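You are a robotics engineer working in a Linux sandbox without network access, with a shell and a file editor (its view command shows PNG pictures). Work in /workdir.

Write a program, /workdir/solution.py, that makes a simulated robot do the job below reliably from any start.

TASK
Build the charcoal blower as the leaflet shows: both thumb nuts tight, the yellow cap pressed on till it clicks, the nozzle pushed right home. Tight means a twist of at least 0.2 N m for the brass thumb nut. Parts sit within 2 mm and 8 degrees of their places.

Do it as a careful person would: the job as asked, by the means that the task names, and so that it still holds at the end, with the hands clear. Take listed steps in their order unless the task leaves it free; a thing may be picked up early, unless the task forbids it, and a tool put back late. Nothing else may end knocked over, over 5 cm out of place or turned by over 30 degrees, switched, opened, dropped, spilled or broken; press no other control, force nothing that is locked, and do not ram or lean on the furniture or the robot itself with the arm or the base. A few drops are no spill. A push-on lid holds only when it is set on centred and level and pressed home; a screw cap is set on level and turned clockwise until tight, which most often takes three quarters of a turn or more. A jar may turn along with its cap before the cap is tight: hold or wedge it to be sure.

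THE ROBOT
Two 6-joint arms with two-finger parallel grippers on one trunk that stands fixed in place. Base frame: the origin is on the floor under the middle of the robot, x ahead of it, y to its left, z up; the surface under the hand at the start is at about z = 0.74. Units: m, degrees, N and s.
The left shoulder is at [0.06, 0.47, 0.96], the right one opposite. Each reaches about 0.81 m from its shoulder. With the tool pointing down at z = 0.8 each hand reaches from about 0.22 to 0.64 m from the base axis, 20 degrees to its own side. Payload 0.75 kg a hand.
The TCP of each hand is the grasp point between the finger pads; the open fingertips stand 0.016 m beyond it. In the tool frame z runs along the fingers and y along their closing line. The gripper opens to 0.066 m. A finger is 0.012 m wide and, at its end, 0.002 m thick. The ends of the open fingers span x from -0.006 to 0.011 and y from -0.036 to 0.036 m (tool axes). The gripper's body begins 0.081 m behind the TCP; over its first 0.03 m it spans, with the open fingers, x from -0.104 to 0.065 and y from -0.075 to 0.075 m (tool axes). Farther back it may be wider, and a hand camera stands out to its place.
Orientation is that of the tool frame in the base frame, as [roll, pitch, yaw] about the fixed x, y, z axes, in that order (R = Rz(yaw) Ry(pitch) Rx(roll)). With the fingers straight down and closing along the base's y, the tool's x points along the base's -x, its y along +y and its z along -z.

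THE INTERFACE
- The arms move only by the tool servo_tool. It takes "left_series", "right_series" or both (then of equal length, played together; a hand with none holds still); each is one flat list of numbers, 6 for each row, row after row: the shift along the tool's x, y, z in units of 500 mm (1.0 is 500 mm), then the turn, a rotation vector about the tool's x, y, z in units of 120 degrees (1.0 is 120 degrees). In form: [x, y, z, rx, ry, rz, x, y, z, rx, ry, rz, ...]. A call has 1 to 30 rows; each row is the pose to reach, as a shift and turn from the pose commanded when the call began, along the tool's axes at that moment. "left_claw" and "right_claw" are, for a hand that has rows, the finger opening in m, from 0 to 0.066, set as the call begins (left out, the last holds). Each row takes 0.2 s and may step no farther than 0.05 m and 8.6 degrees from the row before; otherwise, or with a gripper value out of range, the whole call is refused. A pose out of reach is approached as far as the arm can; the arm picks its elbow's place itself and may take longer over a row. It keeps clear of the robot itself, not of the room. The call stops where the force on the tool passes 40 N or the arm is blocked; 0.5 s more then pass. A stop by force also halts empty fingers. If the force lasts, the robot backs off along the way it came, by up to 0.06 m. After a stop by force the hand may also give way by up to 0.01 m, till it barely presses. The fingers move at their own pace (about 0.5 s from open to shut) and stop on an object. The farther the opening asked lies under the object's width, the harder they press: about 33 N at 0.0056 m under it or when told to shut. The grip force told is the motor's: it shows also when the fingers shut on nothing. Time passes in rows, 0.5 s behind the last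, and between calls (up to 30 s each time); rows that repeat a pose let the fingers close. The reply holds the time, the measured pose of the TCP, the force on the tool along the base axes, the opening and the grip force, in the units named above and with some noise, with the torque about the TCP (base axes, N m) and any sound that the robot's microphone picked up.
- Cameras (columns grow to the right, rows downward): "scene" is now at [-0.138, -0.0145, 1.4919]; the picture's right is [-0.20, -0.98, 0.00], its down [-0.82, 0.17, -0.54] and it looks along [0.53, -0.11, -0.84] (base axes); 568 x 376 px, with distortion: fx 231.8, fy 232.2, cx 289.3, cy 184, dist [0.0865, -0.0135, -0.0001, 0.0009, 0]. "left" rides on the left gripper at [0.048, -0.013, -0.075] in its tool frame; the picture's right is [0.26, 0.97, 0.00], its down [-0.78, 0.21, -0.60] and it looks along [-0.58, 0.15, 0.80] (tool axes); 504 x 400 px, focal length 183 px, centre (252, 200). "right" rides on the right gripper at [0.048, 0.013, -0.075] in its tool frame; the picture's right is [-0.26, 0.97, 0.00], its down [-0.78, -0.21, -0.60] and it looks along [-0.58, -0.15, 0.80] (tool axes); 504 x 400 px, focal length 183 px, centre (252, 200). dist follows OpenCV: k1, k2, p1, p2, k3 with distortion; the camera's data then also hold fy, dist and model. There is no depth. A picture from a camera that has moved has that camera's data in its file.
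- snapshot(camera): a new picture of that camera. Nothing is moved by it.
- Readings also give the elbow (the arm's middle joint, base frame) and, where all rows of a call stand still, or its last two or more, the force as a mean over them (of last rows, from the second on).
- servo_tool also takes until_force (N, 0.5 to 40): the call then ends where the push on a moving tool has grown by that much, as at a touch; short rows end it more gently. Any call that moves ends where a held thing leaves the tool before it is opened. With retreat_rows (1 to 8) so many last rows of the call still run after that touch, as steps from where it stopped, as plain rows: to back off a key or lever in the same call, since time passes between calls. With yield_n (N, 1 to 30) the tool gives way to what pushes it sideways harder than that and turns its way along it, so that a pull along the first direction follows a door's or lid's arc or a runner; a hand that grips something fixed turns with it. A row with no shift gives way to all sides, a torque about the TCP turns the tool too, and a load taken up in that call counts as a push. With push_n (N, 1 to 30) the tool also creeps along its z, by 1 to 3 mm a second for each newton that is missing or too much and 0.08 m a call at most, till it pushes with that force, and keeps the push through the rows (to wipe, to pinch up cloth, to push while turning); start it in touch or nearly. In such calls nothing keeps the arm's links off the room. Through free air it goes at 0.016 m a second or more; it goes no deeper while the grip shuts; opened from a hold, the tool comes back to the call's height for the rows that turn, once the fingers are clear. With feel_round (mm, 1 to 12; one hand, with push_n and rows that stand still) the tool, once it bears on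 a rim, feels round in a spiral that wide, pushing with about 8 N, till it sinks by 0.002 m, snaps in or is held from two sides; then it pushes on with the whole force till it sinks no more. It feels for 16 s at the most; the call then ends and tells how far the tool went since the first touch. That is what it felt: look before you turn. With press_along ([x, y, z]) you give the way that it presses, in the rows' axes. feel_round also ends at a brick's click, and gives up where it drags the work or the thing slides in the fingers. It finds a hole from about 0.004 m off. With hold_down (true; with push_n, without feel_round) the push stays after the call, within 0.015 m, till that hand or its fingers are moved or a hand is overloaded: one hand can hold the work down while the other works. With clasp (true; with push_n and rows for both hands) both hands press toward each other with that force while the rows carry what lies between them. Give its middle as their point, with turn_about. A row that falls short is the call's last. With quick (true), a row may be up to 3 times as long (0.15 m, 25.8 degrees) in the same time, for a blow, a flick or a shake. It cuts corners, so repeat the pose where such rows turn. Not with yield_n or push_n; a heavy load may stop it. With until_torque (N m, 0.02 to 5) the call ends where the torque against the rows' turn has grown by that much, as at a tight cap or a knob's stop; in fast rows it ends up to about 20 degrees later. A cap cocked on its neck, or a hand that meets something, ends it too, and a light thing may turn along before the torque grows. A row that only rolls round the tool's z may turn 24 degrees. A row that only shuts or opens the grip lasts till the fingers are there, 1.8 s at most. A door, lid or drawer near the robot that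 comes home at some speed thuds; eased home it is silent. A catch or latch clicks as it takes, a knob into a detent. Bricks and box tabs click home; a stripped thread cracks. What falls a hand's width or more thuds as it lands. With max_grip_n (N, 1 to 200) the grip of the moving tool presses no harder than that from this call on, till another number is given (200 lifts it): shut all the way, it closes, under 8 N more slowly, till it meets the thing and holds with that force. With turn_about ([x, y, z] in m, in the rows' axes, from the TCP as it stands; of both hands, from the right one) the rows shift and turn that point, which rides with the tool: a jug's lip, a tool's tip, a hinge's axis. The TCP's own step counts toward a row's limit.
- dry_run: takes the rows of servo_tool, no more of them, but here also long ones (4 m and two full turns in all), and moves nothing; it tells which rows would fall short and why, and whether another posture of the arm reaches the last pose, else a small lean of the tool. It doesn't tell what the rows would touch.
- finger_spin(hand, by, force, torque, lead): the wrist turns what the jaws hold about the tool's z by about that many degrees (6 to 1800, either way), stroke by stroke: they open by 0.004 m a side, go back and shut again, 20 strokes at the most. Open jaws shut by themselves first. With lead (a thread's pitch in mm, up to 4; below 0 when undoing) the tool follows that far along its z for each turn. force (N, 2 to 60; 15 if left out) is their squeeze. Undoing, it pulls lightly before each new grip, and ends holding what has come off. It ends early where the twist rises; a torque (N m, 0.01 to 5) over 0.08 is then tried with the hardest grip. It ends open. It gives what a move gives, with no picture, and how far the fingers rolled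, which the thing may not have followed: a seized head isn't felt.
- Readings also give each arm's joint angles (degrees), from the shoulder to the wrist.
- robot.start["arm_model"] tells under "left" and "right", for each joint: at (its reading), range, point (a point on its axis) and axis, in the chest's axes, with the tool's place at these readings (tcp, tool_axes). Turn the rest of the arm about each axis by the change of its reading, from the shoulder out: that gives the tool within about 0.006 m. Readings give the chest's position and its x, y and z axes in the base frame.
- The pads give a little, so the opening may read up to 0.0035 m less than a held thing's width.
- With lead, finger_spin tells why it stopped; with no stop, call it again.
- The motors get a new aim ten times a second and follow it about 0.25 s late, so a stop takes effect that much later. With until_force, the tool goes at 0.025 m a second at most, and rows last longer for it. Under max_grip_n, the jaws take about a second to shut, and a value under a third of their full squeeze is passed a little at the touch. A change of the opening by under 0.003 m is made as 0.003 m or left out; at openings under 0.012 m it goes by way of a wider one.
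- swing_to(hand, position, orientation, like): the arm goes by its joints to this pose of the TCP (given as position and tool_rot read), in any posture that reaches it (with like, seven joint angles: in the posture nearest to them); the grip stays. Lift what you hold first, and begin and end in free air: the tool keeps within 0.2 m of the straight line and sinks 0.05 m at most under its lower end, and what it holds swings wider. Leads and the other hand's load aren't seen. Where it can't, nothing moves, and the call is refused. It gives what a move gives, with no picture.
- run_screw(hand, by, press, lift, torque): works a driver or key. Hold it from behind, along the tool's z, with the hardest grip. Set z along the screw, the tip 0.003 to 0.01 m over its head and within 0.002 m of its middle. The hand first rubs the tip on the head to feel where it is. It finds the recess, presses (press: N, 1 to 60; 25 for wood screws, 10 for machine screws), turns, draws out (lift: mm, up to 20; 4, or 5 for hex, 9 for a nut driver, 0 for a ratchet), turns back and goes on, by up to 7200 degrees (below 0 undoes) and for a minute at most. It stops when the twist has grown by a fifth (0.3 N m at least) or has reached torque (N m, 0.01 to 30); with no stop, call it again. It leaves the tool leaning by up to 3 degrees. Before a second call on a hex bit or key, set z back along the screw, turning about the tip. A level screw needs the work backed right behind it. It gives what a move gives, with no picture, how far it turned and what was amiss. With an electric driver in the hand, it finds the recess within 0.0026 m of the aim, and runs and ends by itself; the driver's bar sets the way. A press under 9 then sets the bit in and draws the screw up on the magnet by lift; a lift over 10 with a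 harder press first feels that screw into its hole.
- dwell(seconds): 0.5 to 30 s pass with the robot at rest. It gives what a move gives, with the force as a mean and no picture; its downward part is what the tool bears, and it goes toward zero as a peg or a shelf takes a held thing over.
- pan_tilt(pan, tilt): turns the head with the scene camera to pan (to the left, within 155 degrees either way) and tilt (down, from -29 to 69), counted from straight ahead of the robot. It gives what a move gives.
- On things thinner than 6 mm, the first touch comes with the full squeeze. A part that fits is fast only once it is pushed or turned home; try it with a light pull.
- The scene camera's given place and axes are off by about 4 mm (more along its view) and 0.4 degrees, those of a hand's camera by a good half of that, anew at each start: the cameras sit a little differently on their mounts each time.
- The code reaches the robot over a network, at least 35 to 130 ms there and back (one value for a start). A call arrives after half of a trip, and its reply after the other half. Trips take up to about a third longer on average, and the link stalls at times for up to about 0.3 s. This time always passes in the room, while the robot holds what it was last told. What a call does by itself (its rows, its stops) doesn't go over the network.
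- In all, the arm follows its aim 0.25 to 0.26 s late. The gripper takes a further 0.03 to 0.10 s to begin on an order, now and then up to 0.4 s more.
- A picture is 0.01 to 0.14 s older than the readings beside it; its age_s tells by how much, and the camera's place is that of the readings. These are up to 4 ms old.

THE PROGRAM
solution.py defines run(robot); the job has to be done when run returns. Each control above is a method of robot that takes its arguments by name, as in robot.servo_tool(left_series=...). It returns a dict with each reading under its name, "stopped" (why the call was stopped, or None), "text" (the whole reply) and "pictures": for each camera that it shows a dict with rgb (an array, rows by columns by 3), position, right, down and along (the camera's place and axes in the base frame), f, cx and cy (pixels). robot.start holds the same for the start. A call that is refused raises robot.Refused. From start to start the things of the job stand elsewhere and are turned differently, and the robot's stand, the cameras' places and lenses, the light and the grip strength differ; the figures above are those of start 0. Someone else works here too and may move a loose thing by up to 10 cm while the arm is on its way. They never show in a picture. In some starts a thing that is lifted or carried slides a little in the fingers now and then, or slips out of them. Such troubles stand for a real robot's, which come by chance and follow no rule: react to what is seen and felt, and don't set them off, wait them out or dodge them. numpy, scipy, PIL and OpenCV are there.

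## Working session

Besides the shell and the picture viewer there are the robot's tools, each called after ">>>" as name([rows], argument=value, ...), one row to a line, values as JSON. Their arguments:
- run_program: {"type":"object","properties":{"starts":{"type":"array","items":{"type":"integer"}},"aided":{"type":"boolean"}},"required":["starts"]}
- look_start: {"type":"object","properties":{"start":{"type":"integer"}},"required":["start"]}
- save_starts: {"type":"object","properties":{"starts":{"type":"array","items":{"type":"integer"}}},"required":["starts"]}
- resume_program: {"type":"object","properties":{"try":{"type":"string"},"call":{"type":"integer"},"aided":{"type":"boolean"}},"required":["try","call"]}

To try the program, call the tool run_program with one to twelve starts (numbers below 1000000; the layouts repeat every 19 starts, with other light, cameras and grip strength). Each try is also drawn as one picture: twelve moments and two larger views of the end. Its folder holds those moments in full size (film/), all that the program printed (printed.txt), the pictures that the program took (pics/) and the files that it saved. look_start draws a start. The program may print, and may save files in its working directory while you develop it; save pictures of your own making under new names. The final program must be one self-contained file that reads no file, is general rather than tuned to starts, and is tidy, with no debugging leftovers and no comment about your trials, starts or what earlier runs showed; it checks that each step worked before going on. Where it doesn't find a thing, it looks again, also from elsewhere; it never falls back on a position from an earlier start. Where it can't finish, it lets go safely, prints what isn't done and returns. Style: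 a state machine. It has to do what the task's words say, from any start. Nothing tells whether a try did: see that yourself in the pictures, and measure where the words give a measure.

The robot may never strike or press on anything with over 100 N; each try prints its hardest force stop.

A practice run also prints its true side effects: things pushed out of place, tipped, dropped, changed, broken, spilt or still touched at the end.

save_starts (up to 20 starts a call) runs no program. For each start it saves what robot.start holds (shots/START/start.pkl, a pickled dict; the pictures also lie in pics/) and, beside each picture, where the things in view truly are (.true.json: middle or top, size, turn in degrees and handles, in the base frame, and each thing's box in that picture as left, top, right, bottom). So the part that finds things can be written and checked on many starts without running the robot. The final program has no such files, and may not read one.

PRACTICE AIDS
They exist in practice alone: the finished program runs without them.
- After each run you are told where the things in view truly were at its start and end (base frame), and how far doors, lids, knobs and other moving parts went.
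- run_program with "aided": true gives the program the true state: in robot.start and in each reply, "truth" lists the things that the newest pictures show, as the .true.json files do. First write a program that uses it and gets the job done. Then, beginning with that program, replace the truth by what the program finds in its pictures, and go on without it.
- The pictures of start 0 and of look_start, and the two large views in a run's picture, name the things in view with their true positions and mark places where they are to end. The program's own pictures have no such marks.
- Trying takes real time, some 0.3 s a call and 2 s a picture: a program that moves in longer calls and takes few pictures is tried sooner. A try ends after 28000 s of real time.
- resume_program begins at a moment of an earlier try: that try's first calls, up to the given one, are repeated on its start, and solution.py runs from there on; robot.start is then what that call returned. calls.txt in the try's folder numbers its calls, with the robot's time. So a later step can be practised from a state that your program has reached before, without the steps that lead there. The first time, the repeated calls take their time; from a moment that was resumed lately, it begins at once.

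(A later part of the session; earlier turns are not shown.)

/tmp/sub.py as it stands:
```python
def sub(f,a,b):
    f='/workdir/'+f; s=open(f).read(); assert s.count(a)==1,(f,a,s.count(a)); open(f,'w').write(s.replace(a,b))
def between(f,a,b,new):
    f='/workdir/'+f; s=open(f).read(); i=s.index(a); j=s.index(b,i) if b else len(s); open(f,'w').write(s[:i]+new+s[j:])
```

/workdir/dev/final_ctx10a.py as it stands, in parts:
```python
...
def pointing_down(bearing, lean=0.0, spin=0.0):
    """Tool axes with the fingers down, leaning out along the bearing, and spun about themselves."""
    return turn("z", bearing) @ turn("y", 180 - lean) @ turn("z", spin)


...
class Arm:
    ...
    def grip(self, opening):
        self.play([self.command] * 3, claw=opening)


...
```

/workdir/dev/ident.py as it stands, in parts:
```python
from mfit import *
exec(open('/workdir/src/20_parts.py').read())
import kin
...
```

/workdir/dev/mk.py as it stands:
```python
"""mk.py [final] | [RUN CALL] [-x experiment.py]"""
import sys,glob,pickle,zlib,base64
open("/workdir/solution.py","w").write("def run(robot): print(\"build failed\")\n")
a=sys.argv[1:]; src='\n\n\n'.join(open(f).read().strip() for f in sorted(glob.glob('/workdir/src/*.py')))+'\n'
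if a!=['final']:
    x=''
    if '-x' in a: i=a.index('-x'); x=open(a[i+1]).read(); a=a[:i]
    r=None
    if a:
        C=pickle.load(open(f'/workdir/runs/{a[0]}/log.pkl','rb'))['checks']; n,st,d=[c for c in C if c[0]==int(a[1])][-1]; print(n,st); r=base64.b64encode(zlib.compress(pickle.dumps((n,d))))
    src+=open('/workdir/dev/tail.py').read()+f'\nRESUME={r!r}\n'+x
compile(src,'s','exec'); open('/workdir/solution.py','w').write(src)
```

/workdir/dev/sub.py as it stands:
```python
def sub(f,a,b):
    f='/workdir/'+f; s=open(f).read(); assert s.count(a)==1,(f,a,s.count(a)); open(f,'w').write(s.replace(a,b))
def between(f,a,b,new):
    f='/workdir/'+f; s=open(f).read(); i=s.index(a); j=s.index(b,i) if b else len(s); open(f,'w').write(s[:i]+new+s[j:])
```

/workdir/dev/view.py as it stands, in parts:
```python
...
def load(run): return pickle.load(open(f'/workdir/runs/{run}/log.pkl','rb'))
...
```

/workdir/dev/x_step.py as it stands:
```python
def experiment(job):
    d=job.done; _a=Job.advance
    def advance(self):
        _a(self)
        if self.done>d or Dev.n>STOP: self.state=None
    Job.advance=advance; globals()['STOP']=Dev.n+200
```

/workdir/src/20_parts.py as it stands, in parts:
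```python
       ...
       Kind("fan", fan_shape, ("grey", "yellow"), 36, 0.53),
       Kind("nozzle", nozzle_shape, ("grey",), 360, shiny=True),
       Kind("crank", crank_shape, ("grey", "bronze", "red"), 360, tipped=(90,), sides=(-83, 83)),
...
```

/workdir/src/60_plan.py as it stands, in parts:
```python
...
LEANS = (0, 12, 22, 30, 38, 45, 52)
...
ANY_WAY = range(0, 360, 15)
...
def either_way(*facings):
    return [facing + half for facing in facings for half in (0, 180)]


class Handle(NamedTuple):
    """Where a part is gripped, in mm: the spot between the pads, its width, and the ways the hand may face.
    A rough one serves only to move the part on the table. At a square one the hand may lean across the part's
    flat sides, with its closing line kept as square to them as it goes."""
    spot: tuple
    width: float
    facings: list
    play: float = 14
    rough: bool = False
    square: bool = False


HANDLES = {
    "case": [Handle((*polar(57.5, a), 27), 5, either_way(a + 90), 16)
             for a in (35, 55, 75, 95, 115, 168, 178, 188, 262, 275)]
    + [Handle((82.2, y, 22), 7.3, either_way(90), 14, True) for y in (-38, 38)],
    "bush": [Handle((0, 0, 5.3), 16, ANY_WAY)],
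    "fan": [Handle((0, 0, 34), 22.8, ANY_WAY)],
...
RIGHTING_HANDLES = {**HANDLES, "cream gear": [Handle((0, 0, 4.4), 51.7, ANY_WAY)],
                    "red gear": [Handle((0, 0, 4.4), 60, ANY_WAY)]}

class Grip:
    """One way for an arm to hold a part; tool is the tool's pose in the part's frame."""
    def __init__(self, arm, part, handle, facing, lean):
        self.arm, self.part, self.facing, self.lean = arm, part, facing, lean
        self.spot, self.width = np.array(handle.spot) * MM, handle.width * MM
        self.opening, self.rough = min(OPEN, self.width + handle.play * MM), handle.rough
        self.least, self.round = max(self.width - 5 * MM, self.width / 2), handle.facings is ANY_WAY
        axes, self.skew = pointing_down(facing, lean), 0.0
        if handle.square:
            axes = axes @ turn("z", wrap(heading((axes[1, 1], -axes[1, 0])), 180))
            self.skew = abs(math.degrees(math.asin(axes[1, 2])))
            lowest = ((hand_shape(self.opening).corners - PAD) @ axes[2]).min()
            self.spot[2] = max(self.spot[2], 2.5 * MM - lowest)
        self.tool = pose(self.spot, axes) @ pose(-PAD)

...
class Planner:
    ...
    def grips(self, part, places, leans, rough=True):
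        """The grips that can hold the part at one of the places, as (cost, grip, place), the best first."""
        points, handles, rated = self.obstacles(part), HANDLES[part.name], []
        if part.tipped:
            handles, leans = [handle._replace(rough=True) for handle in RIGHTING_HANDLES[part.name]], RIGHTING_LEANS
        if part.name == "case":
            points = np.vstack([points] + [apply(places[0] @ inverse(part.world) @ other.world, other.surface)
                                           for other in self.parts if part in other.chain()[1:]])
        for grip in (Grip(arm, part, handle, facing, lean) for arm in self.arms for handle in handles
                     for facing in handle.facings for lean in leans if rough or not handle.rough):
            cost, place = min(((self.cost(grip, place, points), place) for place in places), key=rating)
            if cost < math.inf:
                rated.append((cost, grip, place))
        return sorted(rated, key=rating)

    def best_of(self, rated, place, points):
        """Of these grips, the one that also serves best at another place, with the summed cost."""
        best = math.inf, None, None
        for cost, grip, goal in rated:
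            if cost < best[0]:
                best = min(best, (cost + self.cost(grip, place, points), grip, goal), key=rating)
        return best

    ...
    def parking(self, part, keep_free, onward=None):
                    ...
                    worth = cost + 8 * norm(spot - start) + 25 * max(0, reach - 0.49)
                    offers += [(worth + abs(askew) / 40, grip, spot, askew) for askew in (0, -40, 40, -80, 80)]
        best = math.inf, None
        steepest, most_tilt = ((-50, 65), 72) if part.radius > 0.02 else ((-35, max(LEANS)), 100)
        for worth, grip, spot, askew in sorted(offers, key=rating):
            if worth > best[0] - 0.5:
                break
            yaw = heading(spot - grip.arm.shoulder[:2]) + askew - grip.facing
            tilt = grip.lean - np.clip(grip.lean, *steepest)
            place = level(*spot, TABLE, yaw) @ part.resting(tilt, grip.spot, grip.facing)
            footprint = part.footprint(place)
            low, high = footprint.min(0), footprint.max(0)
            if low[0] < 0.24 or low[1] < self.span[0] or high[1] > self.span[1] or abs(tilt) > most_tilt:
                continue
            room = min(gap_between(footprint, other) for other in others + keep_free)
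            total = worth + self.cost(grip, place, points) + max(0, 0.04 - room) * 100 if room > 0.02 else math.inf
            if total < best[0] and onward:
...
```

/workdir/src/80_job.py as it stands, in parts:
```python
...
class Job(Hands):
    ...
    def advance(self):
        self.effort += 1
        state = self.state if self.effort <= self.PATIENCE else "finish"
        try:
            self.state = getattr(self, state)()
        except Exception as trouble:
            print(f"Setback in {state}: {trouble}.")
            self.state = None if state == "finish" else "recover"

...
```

>>> run_program(starts=[273,274,275,276,277,278,279,280,281,282,283,284], aided=true)

```text
start 273: the program ran to its end; ended at 1516 s after 963 calls; force stops 0; side effects: none; picture: runs/063_start273/film.png
truly, at the start (base frame, m): bronze bush middle [0.425, 0.067, 0.745], turned -165.0 degrees; fan wheel middle [0.322, 0.206, 0.761], turned 29.0 degrees; blower side plate middle [0.675, 0.372, 0.765], turned -135.0 degrees; cream double gear middle [0.354, -0.021, 0.75], turned -170.0 degrees; red crank gear middle [0.643, -0.354, 0.75], turned -146.0 degrees; blower crank middle [0.515, -0.274, 0.761], turned -35.0 degrees; blower nozzle middle [0.507, -0.19, 0.757], turned 173.0 degrees; brass thumb nut middle [0.475, 0.155, 0.747], turned 39.0 degrees; brass thumb nut middle [0.534, 0.156, 0.747], turned -28.0 degrees; yellow crank cap middle [0.413, -0.133, 0.747], turned -131.0 degrees; blue blower case middle [0.587, 0.005, 0.77], turned -90.0 degrees
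truly, at the end (base frame, m): fan wheel middle [0.291, -0.008, 0.776], turned -7.0 degrees; blower side plate middle [0.287, -0.016, 0.805], turned -79.0 degrees; cream double gear middle [0.285, 0.026, 0.797], turned -80.0 degrees; red crank gear middle [0.32, 0.012, 0.809], turned -170.0 degrees; blower crank middle [0.325, -0.012, 0.829], turned -79.0 degrees; blower nozzle middle [0.276, -0.143, 0.758], turned -79.0 degrees; brass thumb nut middle [0.339, -0.062, 0.792], turned 86.0 degrees; brass thumb nut middle [0.226, 0.022, 0.791], turned -85.0 degrees; yellow crank cap middle [0.321, 0.012, 0.828], turned -63.0 degrees; blue faucet lever middle [0.478, 0.552, 0.746], turned -140.0 degrees; blue gland nut middle [0.46, 0.64, 0.748], turned -90.0 degrees; brass spindle middle [0.57, 0.56, 0.766], turned -90.0 degrees

start 274: the program ran to its end; ended at 1439 s after 914 calls; force stops 0; side effects: none; picture: runs/063_start274/film.png
truly, at the start (base frame, m): fan wheel middle [0.437, 0.357, 0.761], turned 96.0 degrees; blower side plate middle [0.62, 0.309, 0.765], turned -16.0 degrees; cream double gear middle [0.482, -0.067, 0.75], turned -157.0 degrees; red crank gear middle [0.465, -0.26, 0.75], turned -109.0 degrees; blower crank middle [0.302, -0.008, 0.761], turned -19.0 degrees; blower nozzle middle [0.587, -0.135, 0.757], turned -121.0 degrees; brass thumb nut middle [0.382, 0.184, 0.747], turned -30.0 degrees; brass thumb nut middle [0.45, 0.111, 0.747], turned -69.0 degrees; yellow crank cap middle [0.407, 0.039, 0.747], turned 88.0 degrees; blue blower case middle [0.587, 0.105, 0.77], turned -90.0 degrees
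truly, at the end (base frame, m): fan wheel middle [0.299, -0.007, 0.776], turned 57.0 degrees; blower side plate middle [0.294, -0.015, 0.805], turned -87.0 degrees; cream double gear middle [0.298, 0.026, 0.797], turned -87.0 degrees; red crank gear middle [0.332, 0.008, 0.809], turned 3.0 degrees; blower crank middle [0.333, -0.017, 0.829], turned -87.0 degrees; blower nozzle middle [0.266, -0.139, 0.758], turned -87.0 degrees; brass thumb nut middle [0.339, -0.067, 0.791], turned -4.0 degrees; brass thumb nut middle [0.238, 0.031, 0.791], turned -134.0 degrees; yellow crank cap middle [0.331, 0.008, 0.828], turned 34.0 degrees; blue faucet lever middle [0.478, 0.652, 0.746], turned -140.0 degrees; blue gland nut middle [0.46, 0.74, 0.748], turned -90.0 degrees; black seat ring middle [0.55, 0.73, 0.745], turned -90.0 degrees

start 275: the program ran to its end; ended at 1425 s after 867 calls; force stops 0; side effects: none; picture: runs/063_start275/film.png
truly, at the start (base frame, m): bronze bush middle [0.433, -0.078, 0.745], turned 11.0 degrees; fan wheel middle [0.33, 0.324, 0.761], turned -176.0 degrees; blower side plate middle [0.573, 0.332, 0.765], turned -73.0 degrees; cream double gear middle [0.563, -0.252, 0.75], turned 105.0 degrees; red crank gear middle [0.372, 0.028, 0.75], turned -98.0 degrees; blower crank middle [0.59, -0.06, 0.761], turned 23.0 degrees; blower nozzle middle [0.464, -0.181, 0.757], turned 113.0 degrees; brass thumb nut middle [0.445, 0.203, 0.747], turned -41.0 degrees; brass thumb nut middle [0.37, 0.21, 0.747], turned 68.0 degrees; yellow crank cap middle [0.419, 0.118, 0.747], turned 86.0 degrees; blue blower case middle [0.587, 0.105, 0.77], turned -90.0 degrees
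truly, at the end (base frame, m): fan wheel middle [0.306, -0.015, 0.776], turned 164.0 degrees; blower side plate middle [0.301, -0.024, 0.805], turned -87.0 degrees; cream double gear middle [0.305, 0.018, 0.797], turned -88.0 degrees; red crank gear middle [0.338, 0.0, 0.809], turned 3.0 degrees; blower crank middle [0.339, -0.025, 0.829], turned -88.0 degrees; blower nozzle middle [0.273, -0.147, 0.758], turned -87.0 degrees; brass thumb nut middle [0.346, -0.075, 0.791], turned 27.0 degrees; brass thumb nut middle [0.246, 0.023, 0.791], turned -60.0 degrees; yellow crank cap middle [0.338, 0.0, 0.828], turned 43.0 degrees; blue faucet lever middle [0.478, 0.652, 0.746], turned -140.0 degrees; brass spindle middle [0.57, 0.66, 0.766], turned -90.0 degrees; blue gland nut middle [0.46, 0.74, 0.748], turned -90.0 degrees

start 276: the program ran to its end; ended at 1336 s after 863 calls; force stops 0; side effects: none; picture: runs/063_start276/film.png
truly, at the start (base frame, m): bronze bush middle [0.448, 0.227, 0.745], turned 169.0 degrees; fan wheel middle [0.358, 0.256, 0.761], turned 83.0 degrees; blower side plate middle [0.581, 0.224, 0.765], turned 70.0 degrees; cream double gear middle [0.366, -0.127, 0.75], turned 84.0 degrees; red crank gear middle [0.399, -0.215, 0.75], turned 44.0 degrees; blower crank middle [0.45, -0.02, 0.761], turned 74.0 degrees; blower nozzle middle [0.584, -0.233, 0.757], turned 59.0 degrees; brass thumb nut middle [0.447, 0.058, 0.747], turned 59.0 degrees; brass thumb nut middle [0.454, 0.141, 0.747], turned 29.0 degrees; yellow crank cap middle [0.462, -0.115, 0.747], turned 91.0 degrees; blue blower case middle [0.587, -0.045, 0.77], turned -90.0 degrees; blue faucet lever middle [0.478, 0.502, 0.746], turned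 -140.0 degrees
truly, at the end (base frame, m): fan wheel middle [0.298, -0.005, 0.776], turned 45.0 degrees; blower side plate middle [0.291, -0.011, 0.805], turned -98.0 degrees; cream double gear middle [0.303, 0.029, 0.797], turned 81.0 degrees; red crank gear middle [0.332, 0.005, 0.809], turned 171.0 degrees; blower crank middle [0.328, -0.02, 0.829], turned -100.0 degrees; blower nozzle middle [0.24, -0.128, 0.758], turned -98.0 degrees; brass thumb nut middle [0.326, -0.072, 0.791], turned 68.0 degrees; brass thumb nut middle [0.246, 0.044, 0.791], turned -83.0 degrees; yellow crank cap middle [0.333, 0.005, 0.828], turned 109.0 degrees; blue faucet lever middle [0.478, 0.502, 0.746], turned -140.0 degrees; blue gland nut middle [0.46, 0.59, 0.748], turned -90.0 degrees; brass spindle middle [0.57, 0.51, 0.766], turned -90.0 degrees; black seat ring middle [0.55, 0.58, 0.745], turned -90.0 degrees

start 277: the program ran to its end; ended at 1531 s after 965 calls; force stops 0; side effects: none; picture: runs/063_start277/film.png
truly, at the start (base frame, m): fan wheel middle [0.389, 0.229, 0.761], turned -60.0 degrees; blower side plate middle [0.571, 0.379, 0.765], turned 83.0 degrees; cream double gear middle [0.564, -0.094, 0.75], turned -149.0 degrees; red crank gear middle [0.45, -0.338, 0.75], turned -49.0 degrees; blower crank middle [0.401, -0.215, 0.761], turned 98.0 degrees; blower nozzle middle [0.628, -0.244, 0.757], turned 50.0 degrees; brass thumb nut middle [0.504, 0.212, 0.747], turned 158.0 degrees; brass thumb nut middle [0.476, 0.075, 0.747], turned -87.0 degrees; yellow crank cap middle [0.46, 0.121, 0.747], turned -23.0 degrees; blue blower case middle [0.587, 0.055, 0.77], turned -90.0 degrees
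truly, at the end (base frame, m): fan wheel middle [0.312, -0.009, 0.776], turned -91.0 degrees; blower side plate middle [0.306, -0.016, 0.805], turned -87.0 degrees; cream double gear middle [0.31, 0.025, 0.797], turned -87.0 degrees; red crank gear middle [0.344, 0.007, 0.809], turned -86.0 degrees; blower crank middle [0.345, -0.018, 0.829], turned -86.0 degrees; blower nozzle middle [0.28, -0.141, 0.758], turned -86.0 degrees; brass thumb nut middle [0.25, 0.029, 0.791], turned 79.0 degrees; brass thumb nut middle [0.353, -0.068, 0.791], turned -47.0 degrees; yellow crank cap middle [0.344, 0.007, 0.828], turned -47.0 degrees; blue faucet lever middle [0.478, 0.602, 0.746], turned -140.0 degrees; blue gland nut middle [0.46, 0.69, 0.748], turned -90.0 degrees; black seat ring middle [0.55, 0.68, 0.745], turned -90.0 degrees

start 278: the program ran to its end; ended at 1620 s after 1047 calls; force stops 0; side effects: none; picture: runs/063_start278/film.png
truly, at the start (base frame, m): bronze bush middle [0.413, -0.135, 0.745], turned 35.0 degrees; fan wheel middle [0.417, 0.247, 0.761], turned -106.0 degrees; blower side plate middle [0.622, 0.321, 0.765], turned -50.0 degrees; cream double gear middle [0.363, 0.053, 0.75], turned 92.0 degrees; red crank gear middle [0.506, -0.313, 0.75], turned -161.0 degrees; blower crank middle [0.602, -0.173, 0.761], turned -55.0 degrees; blower nozzle middle [0.651, -0.353, 0.757], turned 3.0 degrees; brass thumb nut middle [0.432, 0.128, 0.747], turned -100.0 degrees; brass thumb nut middle [0.461, -0.053, 0.747], turned -132.0 degrees; yellow crank cap middle [0.51, -0.139, 0.747], turned 93.0 degrees; blue blower case middle [0.587, 0.005, 0.77], turned -90.0 degrees
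truly, at the end (base frame, m): fan wheel middle [0.299, -0.006, 0.776], turned -154.0 degrees; blower side plate middle [0.293, -0.013, 0.805], turned -86.0 degrees; cream double gear middle [0.296, 0.028, 0.797], turned 94.0 degrees; red crank gear middle [0.33, 0.011, 0.809], turned -86.0 degrees; blower crank middle [0.332, -0.015, 0.829], turned -86.0 degrees; blower nozzle middle [0.269, -0.138, 0.758], turned -85.0 degrees; brass thumb nut middle [0.237, 0.031, 0.791], turned 142.0 degrees; brass thumb nut middle [0.34, -0.065, 0.791], turned -165.0 degrees; yellow crank cap middle [0.33, 0.011, 0.828], turned 84.0 degrees; blue faucet lever middle [0.478, 0.552, 0.746], turned -140.0 degrees; blue gland nut middle [0.46, 0.64, 0.748], turned -90.0 degrees; brass spindle middle [0.57, 0.56, 0.766], turned -90.0 degrees

start 279: the program ran to its end; ended at 1518 s after 895 calls; force stops 0; side effects: none; picture: runs/063_start279/film.png
truly, at the start (base frame, m): bronze bush middle [0.461, -0.238, 0.745], turned -63.0 degrees; fan wheel middle [0.39, 0.351, 0.761], turned -63.0 degrees; blower side plate middle [0.58, 0.332, 0.765], turned 83.0 degrees; cream double gear middle [0.463, 0.098, 0.75], turned 178.0 degrees; red crank gear middle [0.466, -0.165, 0.75], turned 110.0 degrees; blower crank middle [0.586, -0.276, 0.761], turned 98.0 degrees; blower nozzle middle [0.594, -0.125, 0.757], turned -141.0 degrees; brass thumb nut middle [0.434, 0.182, 0.747], turned -58.0 degrees; brass thumb nut middle [0.492, 0.223, 0.747], turned -24.0 degrees; yellow crank cap middle [0.377, -0.045, 0.747], turned 175.0 degrees; blue blower case middle [0.587, 0.055, 0.77], turned -90.0 degrees
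truly, at the end (base frame, m): fan wheel middle [0.308, 0.001, 0.776], turned -85.0 degrees; blower side plate middle [0.303, -0.007, 0.805], turned -85.0 degrees; cream double gear middle [0.305, 0.035, 0.797], turned 95.0 degrees; red crank gear middle [0.339, 0.017, 0.809], turned -176.0 degrees; blower crank middle [0.342, -0.007, 0.829], turned -85.0 degrees; blower nozzle middle [0.441, -0.114, 0.76], turned -115.0 degrees; brass thumb nut middle [0.351, -0.057, 0.791], turned 136.0 degrees; brass thumb nut middle [0.246, 0.036, 0.791], turned -177.0 degrees; yellow crank cap middle [0.34, 0.018, 0.828], turned 113.0 degrees; blue faucet lever middle [0.478, 0.602, 0.746], turned -140.0 degrees; blue gland nut middle [0.46, 0.69, 0.748], turned -90.0 degrees; brass spindle middle [0.57, 0.61, 0.766], turned -90.0 degrees; black seat ring middle [0.55, 0.68, 0.745], turned -90.0 degrees

start 280: the program ran to its end; ended at 1500 s after 910 calls; force stops 0; side effects: none; picture: runs/063_start280/film.png
truly, at the start (base frame, m): bronze bush middle [0.361, 0.112, 0.745], turned 92.0 degrees; fan wheel middle [0.32, 0.214, 0.761], turned -133.0 degrees; blower side plate middle [0.592, 0.309, 0.765], turned -19.0 degrees; cream double gear middle [0.522, -0.368, 0.75], turned 94.0 degrees; red crank gear middle [0.287, -0.112, 0.75], turned 175.0 degrees; blower crank middle [0.766, -0.278, 0.761], turned 7.0 degrees; blower nozzle middle [0.65, -0.293, 0.757], turned 127.0 degrees; brass thumb nut middle [0.412, 0.011, 0.747], turned 41.0 degrees; brass thumb nut middle [0.324, 0.017, 0.747], turned -146.0 degrees; yellow crank cap middle [0.434, -0.104, 0.747], turned -104.0 degrees; blue blower case middle [0.587, -0.045, 0.77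], turned -90.0 degrees
truly, at the end (base frame, m): fan wheel middle [0.304, -0.005, 0.776], turned 166.0 degrees; blower side plate middle [0.299, -0.013, 0.805], turned -86.0 degrees; cream double gear middle [0.302, 0.028, 0.797], turned -86.0 degrees; red crank gear middle [0.336, 0.011, 0.809], turned -176.0 degrees; blower crank middle [0.337, -0.015, 0.829], turned -87.0 degrees; blower nozzle middle [0.273, -0.137, 0.758], turned -86.0 degrees; brass thumb nut middle [0.242, 0.032, 0.791], turned -3.0 degrees; brass thumb nut middle [0.345, -0.064, 0.791], turned 176.0 degrees; yellow crank cap middle [0.335, 0.011, 0.828], turned -56.0 degrees; blue faucet lever middle [0.478, 0.502, 0.746], turned -140.0 degrees; blue gland nut middle [0.46, 0.59, 0.748], turned -90.0 degrees; brass spindle middle [0.57, 0.51, 0.766], turned -90.0 degrees; black seat ring middle [0.55, 0.58, 0.745], turned -90.0 degrees

start 281: the program ran to its end; ended at 1331 s after 833 calls; force stops 0; side effects: none; picture: runs/063_start281/film.png
truly, at the start (base frame, m): bronze bush middle [0.476, -0.293, 0.745], turned -140.0 degrees; fan wheel middle [0.504, 0.239, 0.761], turned -146.0 degrees; blower side plate middle [0.668, 0.257, 0.765], turned 8.0 degrees; cream double gear middle [0.358, -0.229, 0.75], turned -92.0 degrees; red crank gear middle [0.318, -0.11, 0.75], turned 113.0 degrees; blower crank middle [0.538, -0.372, 0.761], turned -131.0 degrees; blower nozzle middle [0.623, -0.227, 0.757], turned -110.0 degrees; brass thumb nut middle [0.408, 0.079, 0.747], turned 116.0 degrees; brass thumb nut middle [0.525, 0.105, 0.747], turned -169.0 degrees; yellow crank cap middle [0.45, -0.033, 0.747], turned 148.0 degrees; blue blower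 case middle [0.587, -0.045, 0.77], turned -90.0 degrees
truly, at the end (base frame, m): fan wheel middle [0.305, -0.01, 0.776], turned 165.0 degrees; blower side plate middle [0.3, -0.018, 0.805], turned -87.0 degrees; cream double gear middle [0.304, 0.024, 0.797], turned -87.0 degrees; red crank gear middle [0.337, 0.005, 0.809], turned 93.0 degrees; blower crank middle [0.338, -0.02, 0.829], turned -87.0 degrees; blower nozzle middle [0.272, -0.141, 0.758], turned -87.0 degrees; brass thumb nut middle [0.345, -0.07, 0.791], turned 119.0 degrees; brass thumb nut middle [0.244, 0.028, 0.791], turned 36.0 degrees; yellow crank cap middle [0.338, 0.005, 0.828], turned 78.0 degrees; blue faucet lever middle [0.478, 0.502, 0.746], turned -140.0 degrees; blue gland nut middle [0.46, 0.59, 0.748], turned -90.0 degrees; brass spindle middle [0.57, 0.51, 0.766], turned -90.0 degrees; black seat ring middle [0.55, 0.58, 0.745], turned -90.0 degrees

start 282: the program ran to its end; ended at 1446 s after 955 calls; force stops 0; side effects: none; picture: runs/063_start282/film.png
truly, at the start (base frame, m): fan wheel middle [0.459, 0.257, 0.761], turned 83.0 degrees; blower side plate middle [0.642, 0.231, 0.765], turned -99.0 degrees; cream double gear middle [0.443, -0.259, 0.75], turned -172.0 degrees; red crank gear middle [0.432, -0.01, 0.75], turned 122.0 degrees; blower crank middle [0.487, -0.115, 0.761], turned -45.0 degrees; blower nozzle middle [0.567, -0.271, 0.757], turned -131.0 degrees; brass thumb nut middle [0.403, 0.116, 0.747], turned -62.0 degrees; brass thumb nut middle [0.299, 0.11, 0.747], turned 66.0 degrees; yellow crank cap middle [0.357, 0.015, 0.747], turned -7.0 degrees; blue blower case middle [0.587, 0.055, 0.77], turned -90.0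 degrees
truly, at the end (base frame, m): fan wheel middle [0.294, -0.003, 0.776], turned 24.0 degrees; blower side plate middle [0.289, -0.011, 0.805], turned -86.0 degrees; cream double gear middle [0.292, 0.031, 0.797], turned -86.0 degrees; red crank gear middle [0.326, 0.013, 0.809], turned 94.0 degrees; blower crank middle [0.328, -0.012, 0.829], turned -86.0 degrees; blower nozzle middle [0.265, -0.136, 0.758], turned -85.0 degrees; brass thumb nut middle [0.232, 0.033, 0.791], turned 170.0 degrees; brass thumb nut middle [0.336, -0.062, 0.791], turned -48.0 degrees; yellow crank cap middle [0.326, 0.013, 0.828], turned -69.0 degrees; blue faucet lever middle [0.478, 0.602, 0.746], turned -140.0 degrees; blue gland nut middle [0.46, 0.69, 0.748], turned -90.0 degrees; brass spindle middle [0.57, 0.61, 0.766], turned -90.0 degrees; black seat ring middle [0.55, 0.68, 0.745], turned -90.0 degrees

start 283: the program ran to its end; ended at 1435 s after 913 calls; force stops 0; side effects: none; picture: runs/063_start283/film.png
truly, at the start (base frame, m): bronze bush middle [0.499, -0.38, 0.745], turned 30.0 degrees; fan wheel middle [0.334, 0.09, 0.761], turned 74.0 degrees; blower side plate middle [0.603, 0.322, 0.765], turned 140.0 degrees; cream double gear middle [0.458, -0.103, 0.75], turned -3.0 degrees; red crank gear middle [0.297, -0.234, 0.75], turned -74.0 degrees; blower crank middle [0.589, -0.253, 0.761], turned -146.0 degrees; blower nozzle middle [0.584, -0.356, 0.757], turned 94.0 degrees; brass thumb nut middle [0.595, 0.157, 0.747], turned -9.0 degrees; brass thumb nut middle [0.437, 0.07, 0.747], turned -22.0 degrees; yellow crank cap middle [0.395, -0.092, 0.747], turned -176.0 degrees; blue blower case middle [0.587, -0.045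, 0.77], turned -90.0 degrees
truly, at the end (base frame, m): fan wheel middle [0.301, -0.009, 0.776], turned 51.0 degrees; blower side plate middle [0.294, -0.016, 0.805], turned -93.0 degrees; cream double gear middle [0.302, 0.025, 0.797], turned 87.0 degrees; red crank gear middle [0.334, 0.003, 0.809], turned 178.0 degrees; blower crank middle [0.333, -0.022, 0.829], turned -92.0 degrees; blower nozzle middle [0.254, -0.136, 0.758], turned -93.0 degrees; brass thumb nut middle [0.244, 0.035, 0.791], turned -116.0 degrees; brass thumb nut middle [0.334, -0.073, 0.791], turned -18.0 degrees; yellow crank cap middle [0.334, 0.004, 0.828], turned -168.0 degrees; blue faucet lever middle [0.478, 0.502, 0.746], turned -140.0 degrees; blue gland nut middle [0.46, 0.59, 0.748], turned -90.0 degrees; brass spindle middle [0.57, 0.51, 0.766], turned -90.0 degrees; black seat ring middle [0.55, 0.58, 0.745], turned -90.0 degrees

start 284: the program ran to its end; ended at 1380 s after 896 calls; force stops 0; side effects: none; picture: runs/063_start284/film.png
truly, at the start (base frame, m): bronze bush middle [0.545, -0.389, 0.745], turned 66.0 degrees; fan wheel middle [0.505, 0.241, 0.761], turned -65.0 degrees; blower side plate middle [0.709, 0.245, 0.765], turned 73.0 degrees; cream double gear middle [0.586, -0.281, 0.75], turned 91.0 degrees; red crank gear middle [0.413, -0.194, 0.75], turned -59.0 degrees; blower crank middle [0.415, 0.007, 0.761], turned 81.0 degrees; blower nozzle middle [0.532, -0.215, 0.757], turned -179.0 degrees; brass thumb nut middle [0.447, 0.143, 0.747], turned -107.0 degrees; brass thumb nut middle [0.463, -0.077, 0.747], turned 32.0 degrees; yellow crank cap middle [0.313, -0.032, 0.747], turned -158.0 degrees; blue blower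 case middle [0.587, -0.045, 0.77], turned -90.0 degrees
truly, at the end (base frame, m): fan wheel middle [0.301, -0.008, 0.776], turned -90.0 degrees; blower side plate middle [0.296, -0.016, 0.805], turned -89.0 degrees; cream double gear middle [0.301, 0.026, 0.797], turned 90.0 degrees; red crank gear middle [0.334, 0.006, 0.809], turned 1.0 degrees; blower crank middle [0.334, -0.02, 0.829], turned -89.0 degrees; blower nozzle middle [0.264, -0.138, 0.758], turned -89.0 degrees; brass thumb nut middle [0.242, 0.032, 0.791], turned -163.0 degrees; brass thumb nut middle [0.339, -0.069, 0.791], turned -9.0 degrees; yellow crank cap middle [0.334, 0.006, 0.828], turned 144.0 degrees; blue faucet lever middle [0.478, 0.502, 0.746], turned -140.0 degrees; blue gland nut middle [0.46, 0.59, 0.748], turned -90.0 degrees; brass spindle middle [0.57, 0.51, 0.766], turned -90.0 degrees; black seat ring middle [0.55, 0.58, 0.745], turned -90.0 degrees
```

```bash
cd /workdir && grep -h DROP runs/063*/out.txt | awk '{print $3}' | sort | uniq -c | tr '\n' ' '; echo; for d in runs/063*; do echo $d $(grep -E ">> " $d/out.txt | grep -v slipped | sed 's/.*>> //; s/Setback in //' | sort | uniq -c | tr -s ' ' | tr '\n' ';' | cut -c1-330); done; grep -n "DROP nozzle" -A22 runs/063_start279/out.txt | cut -c1-150
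```

```text
      7 bush      11 cap       8 crank      10 cream       8 fan       7 nozzle       6 nut      10 plate       9 red 
runs/063_start273 1 The blower is built.;
runs/063_start274 1 The blower is built.; 1 clear_way: the cap doesn't show where it was.;
runs/063_start275 1 The blower is built.; 1 draw_case: the left arm can't get there.;
runs/063_start276 1 The blower is built.;
runs/063_start277 1 The blower is built.;
runs/063_start278 1 The blower is built.; 1 enter: the cap doesn't go on.; 1 fetch: the bush lies elsewhere.;
runs/063_start279 1 Not done: the nozzle.;
runs/063_start280 1 The blower is built.; 1 clear_way: the cap lies elsewhere.;
runs/063_start281 1 The blower is built.;
runs/063_start282 1 The blower is built.; 1 enter: the plate doesn't go on.; 1 fetch: the cream gear lies elsewhere.;
runs/063_start283 1 The blower is built.;
runs/063_start284 1 The blower is built.; 1 fetch: the bush lies elsewhere.;
359:[744] DROP nozzle height 58
360-[746] >> Setback in line_up: the nozzle has slipped in the fingers.
361-[746]   off [ 73.9 -28.1  58.4] yaw -11.8 tilt 1.0
362-[746] == recover t=1209
363-[749]  look 164 r | 
364-[749] == take_stock t=1212
365-[749] == search t=1212
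366-[751]  look 165 r | nut:-6,-1,0
367-[753]  look 166 r | 
368-[755]  look 167 r | 
369-[757]  look 168 r | 
370-[759]  look 169 r | 
371-[761]  look 170 r | 
372-[763]  look 171 r | 
373-[765]  look 172 r | 
374-[769]  look 173 l | 
375-[771]  look 174 l | 
376-[773]  look 175 l | 
377-[775]  look 176 l | 
378-[777]  look 177 l | 
379-[779]  look 178 l | 
380-[781]  look 179 l | 
381-[781] == take_stock t=1281
```

```bash
cd /workdir && python3 - <<'E'
import cv2,numpy as np,pickle
L=pickle.load(open('/workdir/runs/063_start279/log.pkl','rb'))['looks']
ims=[cv2.imdecode(l['pic']['rgb'],1)[...,::-1] for l in L[164:167]]
cv2.imwrite('/workdir/viz/b.png',np.hstack(ims))
T=L[165]['truth']; print([t for t in (T['things'] if isinstance(T,dict) else T) if 'nozzle' in t['name']])
E
```

```text
[{'name': 'blower nozzle', 'centre': [0.441, -0.114, 0.76], 'size': [0.088, 0.044, 0.035], 'yaw': -115.0, 'tilt': 90, 'foot_top_z': [0.736, 0.784]}]
```

View /workdir/viz/b.png

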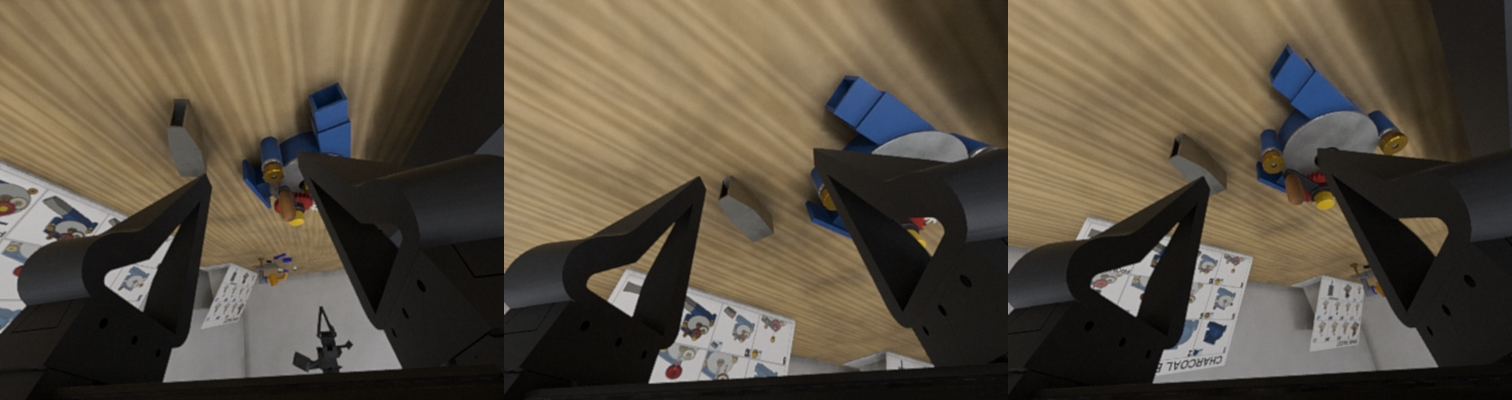

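```bash
cd /workdir && PYTHONPATH=/tmp python3 - <<'E'
from sub import sub
sub('src/20_parts.py','''360, shiny=True),''','''360, tipped=(90,), sides=(-93, 93), shiny=True),''')
sub('src/60_plan.py','''    flat sides, with its closing line kept as square to them as it goes."""''','''    flat sides, with its closing line kept as square to them as it goes. One with a spin has the fingers close on
    the part's top and underside, to roll it off its side."""''')
sub('src/60_plan.py','''    square: bool = False
''','''    square: bool = False
    spin: float = 0
''')
sub('src/60_plan.py','''                    "red gear": [Handle((0, 0, 4.4), 60, ANY_WAY)]}''','''                    "red gear": [Handle((0, 0, 4.4), 60, ANY_WAY)],
                    "nozzle": HANDLES["nozzle"] + [Handle((32, 0, 17.6), 35, either_way(90), spin=s) for s in (-90, 90)]}''')
sub('src/60_plan.py','''        axes, self.skew = pointing_down(facing, lean), 0.0
''','''        self.steepest = (-57, 57) if handle.spin else (-50, 65) if part.radius > 0.02 else (-35, max(LEANS))
        axes, self.skew = pointing_down(facing, lean, handle.spin), 0.0
''')
sub('src/60_plan.py','''        for grip in (Grip(arm, part, handle, facing, lean) for arm in self.arms for handle in handles
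                     for facing in handle.facings for lean in leans if rough or not handle.rough):''','''        for grip in (Grip(arm, part, handle, facing, lean) for arm in self.arms for handle in handles
                     for facing in handle.facings for lean in ((-90, 90) if handle.spin else leans)
                     if rough or not handle.rough):''')
sub('src/60_plan.py','''        best = math.inf, None
        steepest, most_tilt = ((-50, 65), 72) if part.radius > 0.02 else ((-35, max(LEANS)), 100)
''','''        best, most_tilt = (math.inf, None), 72 if part.radius > 0.02 else 100
''')
sub('src/60_plan.py','''np.clip(grip.lean, *steepest)''','''np.clip(grip.lean, *grip.steepest)''')
E
grep -n "shiny=" src/20_parts.py; python3 dev/mk.py 063_start279 749 -x dev/x_step.py; awk 'length>120' src/*.py
```

```text
129:       Kind("nozzle", nozzle_shape, ("grey",), 360, tipped=(90,), sides=(-93, 93), shiny=True),
749 search
                    "nozzle": HANDLES["nozzle"] + [Handle((32, 0, 17.6), 35, either_way(90), spin=s) for s in (-90, 90)]}
```

>>> resume_program(try="063_start279", call=749, aided=true)

```text
start 279: the program ran to its end; ended at 1390 s after 107 calls; force stops 0; side effects: none; picture: runs/064_start279/film.png
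truly, at the start (base frame, m): bronze bush middle [0.461, -0.238, 0.745], turned -63.0 degrees; fan wheel middle [0.39, 0.351, 0.761], turned -63.0 degrees; blower side plate middle [0.58, 0.332, 0.765], turned 83.0 degrees; cream double gear middle [0.463, 0.098, 0.75], turned 178.0 degrees; red crank gear middle [0.466, -0.165, 0.75], turned 110.0 degrees; blower crank middle [0.586, -0.276, 0.761], turned 98.0 degrees; blower nozzle middle [0.594, -0.125, 0.757], turned -141.0 degrees; brass thumb nut middle [0.434, 0.182, 0.747], turned -58.0 degrees; brass thumb nut middle [0.492, 0.223, 0.747], turned -24.0 degrees; yellow crank cap middle [0.377, -0.045, 0.747], turned 175.0 degrees; blue blower case middle [0.587, 0.055, 0.77], turned -90.0 degrees
truly, at the end (base frame, m): fan wheel middle [0.308, 0.001, 0.776], turned -85.0 degrees; blower side plate middle [0.303, -0.007, 0.805], turned -84.0 degrees; cream double gear middle [0.305, 0.035, 0.797], turned 95.0 degrees; red crank gear middle [0.34, 0.018, 0.809], turned -176.0 degrees; blower crank middle [0.342, -0.007, 0.829], turned -85.0 degrees; blower nozzle middle [0.281, -0.132, 0.758], turned -85.0 degrees; brass thumb nut middle [0.351, -0.057, 0.791], turned 136.0 degrees; brass thumb nut middle [0.246, 0.036, 0.791], turned -177.0 degrees; yellow crank cap middle [0.34, 0.018, 0.828], turned 113.0 degrees; blue blower case middle [0.318, -0.023, 0.77], turned -85.0 degrees; blue faucet lever middle [0.478, 0.602, 0.746], turned -140.0 degrees; blue gland nut middle [0.46, 0.69, 0.748], turned -90.0 degrees; brass spindle middle [0.57, 0.61, 0.766], turned -90.0 degrees; black seat ring middle [0.55, 0.68, 0.745], turned -90.0 degrees
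```

```bash
cd /workdir && head -32 runs/064_start279/out.txt | cut -c1-130;  python3 - <<'E'
import cv2,numpy as np,pickle
L=pickle.load(open('/workdir/runs/064_start279/log.pkl','rb'))['looks']
ims=[cv2.imdecode(l['pic']['rgb'],1)[...,::-1] for l in L[0:6]]
cv2.imwrite('/workdir/viz/b.png',cv2.resize(np.vstack([np.hstack(ims[:3]),np.hstack(ims[3:])]),None,fx=0.7,fy=0.7,interpolation=cv2.INTER_AREA))
E
```

```text
[749] == search t=0
[751]  look 0 r | nut:-6,-1,0
[753]  look 1 r | 
[755]  look 2 r | 
[757]  look 3 r | 
[759]  look 4 r | 
[761]  look 5 r | 
[763]  look 6 r | 
[765]  look 7 r | 
[769]  look 8 l | 
[771]  look 9 l | 
[773]  look 10 l | 
[775]  look 11 l | 
[777]  look 12 l | 
[779]  look 13 l | 
[781]  look 14 l | 
[781] == take_stock t=1279
[781] == search t=1279
[785]  look 15 r | nut:-6,-0,0
[787]  look 16 r +nozzle | nozzl:9,-5,22,25d,t90
[787] == take_stock t=1294
[787] == fetch t=1294
[787] take nozzle right lean -90 askew -68 rough [ 0.47 -0.08]
[789]  look 17 r | nozzl:9,-5,22,27d,t90 nut:-6,-1,0
[798]  look 18 r | nozzl:10,-5,22,104d,t90 nut:-6,-1,0
[802]   gap 34.0 of 35.0
[805]  look 19 r | nozzl:-1,-1,31,10d,t140
[810]  look 20 r +nozzle | nozzl:-5,0,0,1d,t180
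[810] == take_stock t=1329
[810] == fetch t=1329
[810] take nozzle right lean 12 askew -2  [ 0.46 -0.17]
[812]  look 21 r | nozzl:-4,1,0,1d,t180
```

View /workdir/viz/b.png

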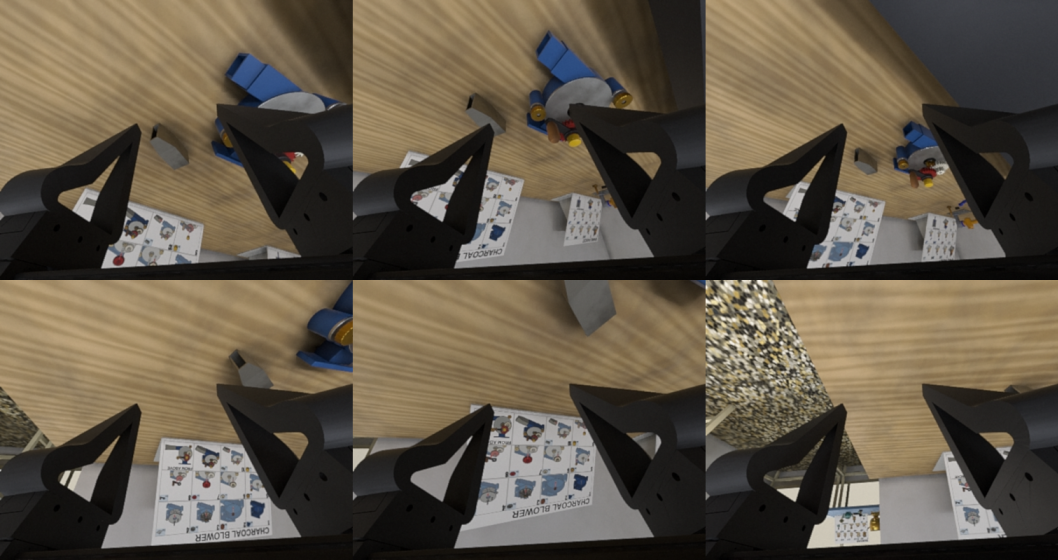

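```bash
cd /workdir/dev && cat t_noz.py | head -30; python3 t_noz.py 064_start279 nozzle 0 1 2 3 15 16 2>&1 | cut -c1-260 | head -40; python3 show.py 064_start279 17 18 22 f=nozzle r=70 d=0 c=3
```

```text
"""t_noz.py RUN part looks.. : why a part isn't discovered"""
from show import *
L=get(sys.argv[1])['looks']; name=sys.argv[2].replace('_',' '); ims=[]
for i in map(int,sys.argv[3:]):
    l=L[i]; job,arm,pic,_=redo(l,False); S=job.sight; S.discover=lambda v:None; S.rummage=lambda v,p:None
    part=job.named(name)[0]; part.known=False; view=S.look(arm,pic)
    T=[T for k,T,_ in true_poses(l['truth']) if k==name]
    if not T: continue
    T=T[0]; c=apply(T,part.middle); seen=apply(inverse(view.camera.world),c); px=view.project(seen)
    if not((px>0).all() and (px<view.size).all()): continue
    ms=list(S.lay(view,part,c,10,(0,)))
    if not ms: continue
    m=max(ms,key=lambda m:m.support); inner,outer=grown(m.mask,2),grown(m.mask,4)
    print(i,f'dist {norm(seen):.2f} sup {m.support:.2f} col {m.colour:.2f} share {m.share:.2f} wood {(view.tints[outer&~inner]==0).mean():.2f} dyaw {wrap(yaw_of(view.camera.world@m.place)-yaw_of(T)):.0f} others',[round(x.support,2) for x in ms],'table',round(view.table[m.mask>0].mean(),2),
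      [(int(p.sum()),round((p&inner).sum()/p.sum(),2),round(p.sum()/m.mask.sum(),2)) for p in patches(view,part.tints[0],True) if (p&inner).sum()>10])
    pal=np.array([(200,170,110),(150,150,150),(0,0,255),(255,0,0),(255,255,0),(200,100,0)],np.uint8)
    t=pal[view.tints]; t[np.max(view.edge_maps(0),0)>=0.5]=(0,0,0); t[~view.table]//=2
    ims+=[np.ascontiguousarray(crop(view.rgb,px,60,2.5,str(i))),np.ascontiguousarray(crop(t,px,60,2.5,str(i)))]
sheet(ims,6)
Traceback (most recent call last):
  File "/workdir/dev/t_noz.py", line 11, in <module>
    ms=list(S.lay(view,part,c,10,(0,)))
  File "/workdir/src/50_sight.py", line 312, in lay
    for tilt, facing in postures:
        ^^^^^^^^^^^^
TypeError: cannot unpack non-iterable int object
17 nozzle:s0.68,c1.00,h1.00,u0.6 nut:s0.84,c0.94,h1.01,u0.5
18 nozzle:s0.71,c1.00,h1.00,u0.5 nut:s0.74,c0.96,h0.98,u1.0
22 nozzle:s0.74,c1.00,h1.00,u1.1
```

View /workdir/viz/a.png

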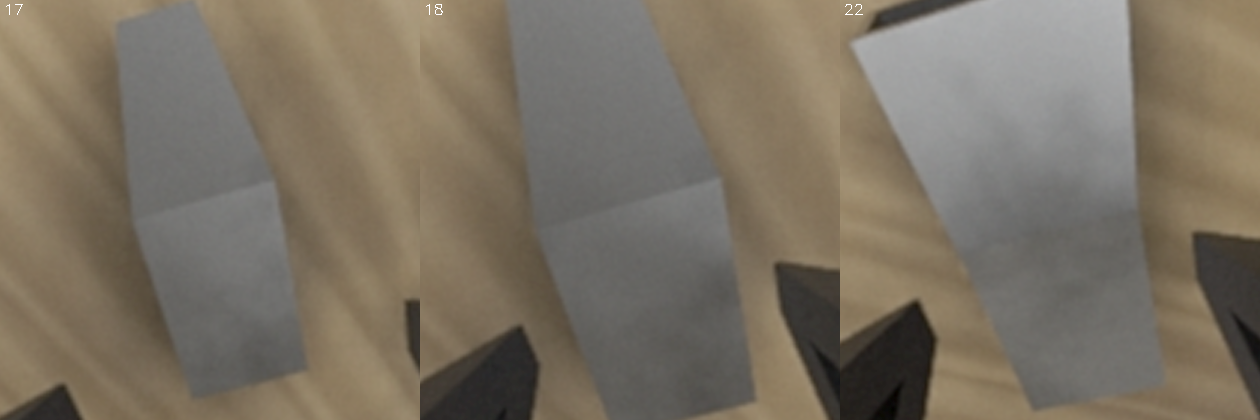

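```bash
cd /workdir && awk 'length>120 {print FILENAME": "FNR": "$0}' src/*.py; ls; ls src; grep -n "RIGHTING_HANDLES" -A12 src/60_plan.py | head -60
```

```text
src/60_plan.py: 47:                     "nozzle": HANDLES["nozzle"] + [Handle((32, 0, 17.6), 35, either_way(90), spin=s) for s in (-90, 90)]}
dev
pics
runs
shots
solution.py
src
start0
viz
00_head.py
10_shape.py
20_parts.py
25_belief.py
30_fit.py
40_arm.py
50_sight.py
60_plan.py
70_hands.py
80_job.py
45:RIGHTING_HANDLES = {**HANDLES, "cream gear": [Handle((0, 0, 4.4), 51.7, ANY_WAY)],
46-                    "red gear": [Handle((0, 0, 4.4), 60, ANY_WAY)],
47-                    "nozzle": HANDLES["nozzle"] + [Handle((32, 0, 17.6), 35, either_way(90), spin=s) for s in (-90, 90)]}
48-
49-
50-class Grip:
51-    """One way for an arm to hold a part; tool is the tool's pose in the part's frame."""
52-
53-    def __init__(self, arm, part, handle, facing, lean):
54-        self.arm, self.part, self.facing, self.lean = arm, part, facing, lean
55-        self.spot, self.width = np.array(handle.spot) * MM, handle.width * MM
56-        self.opening, self.rough = min(OPEN, self.width + handle.play * MM), handle.rough
57-        self.least, self.round = max(self.width - 5 * MM, self.width / 2), handle.facings is ANY_WAY
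--
140:            handles, leans = [handle._replace(rough=True) for handle in RIGHTING_HANDLES[part.name]], RIGHTING_LEANS
141-        if part.name == "case":
142-            points = np.vstack([points] + [apply(places[0] @ inverse(part.world) @ other.world, other.surface)
143-                                           for other in self.parts if part in other.chain()[1:]])
144-        for grip in (Grip(arm, part, handle, facing, lean) for arm in self.arms for handle in handles
145-                     for facing in handle.facings for lean in ((-90, 90) if handle.spin else leans)
146-                     if rough or not handle.rough):
147-            cost, place = min(((self.cost(grip, place, points), place) for place in places), key=rating)
148-            if cost < math.inf:
149-                rated.append((cost, grip, place))
150-        return sorted(rated, key=rating)
151-
152-    def best_of(self, rated, place, points):
```

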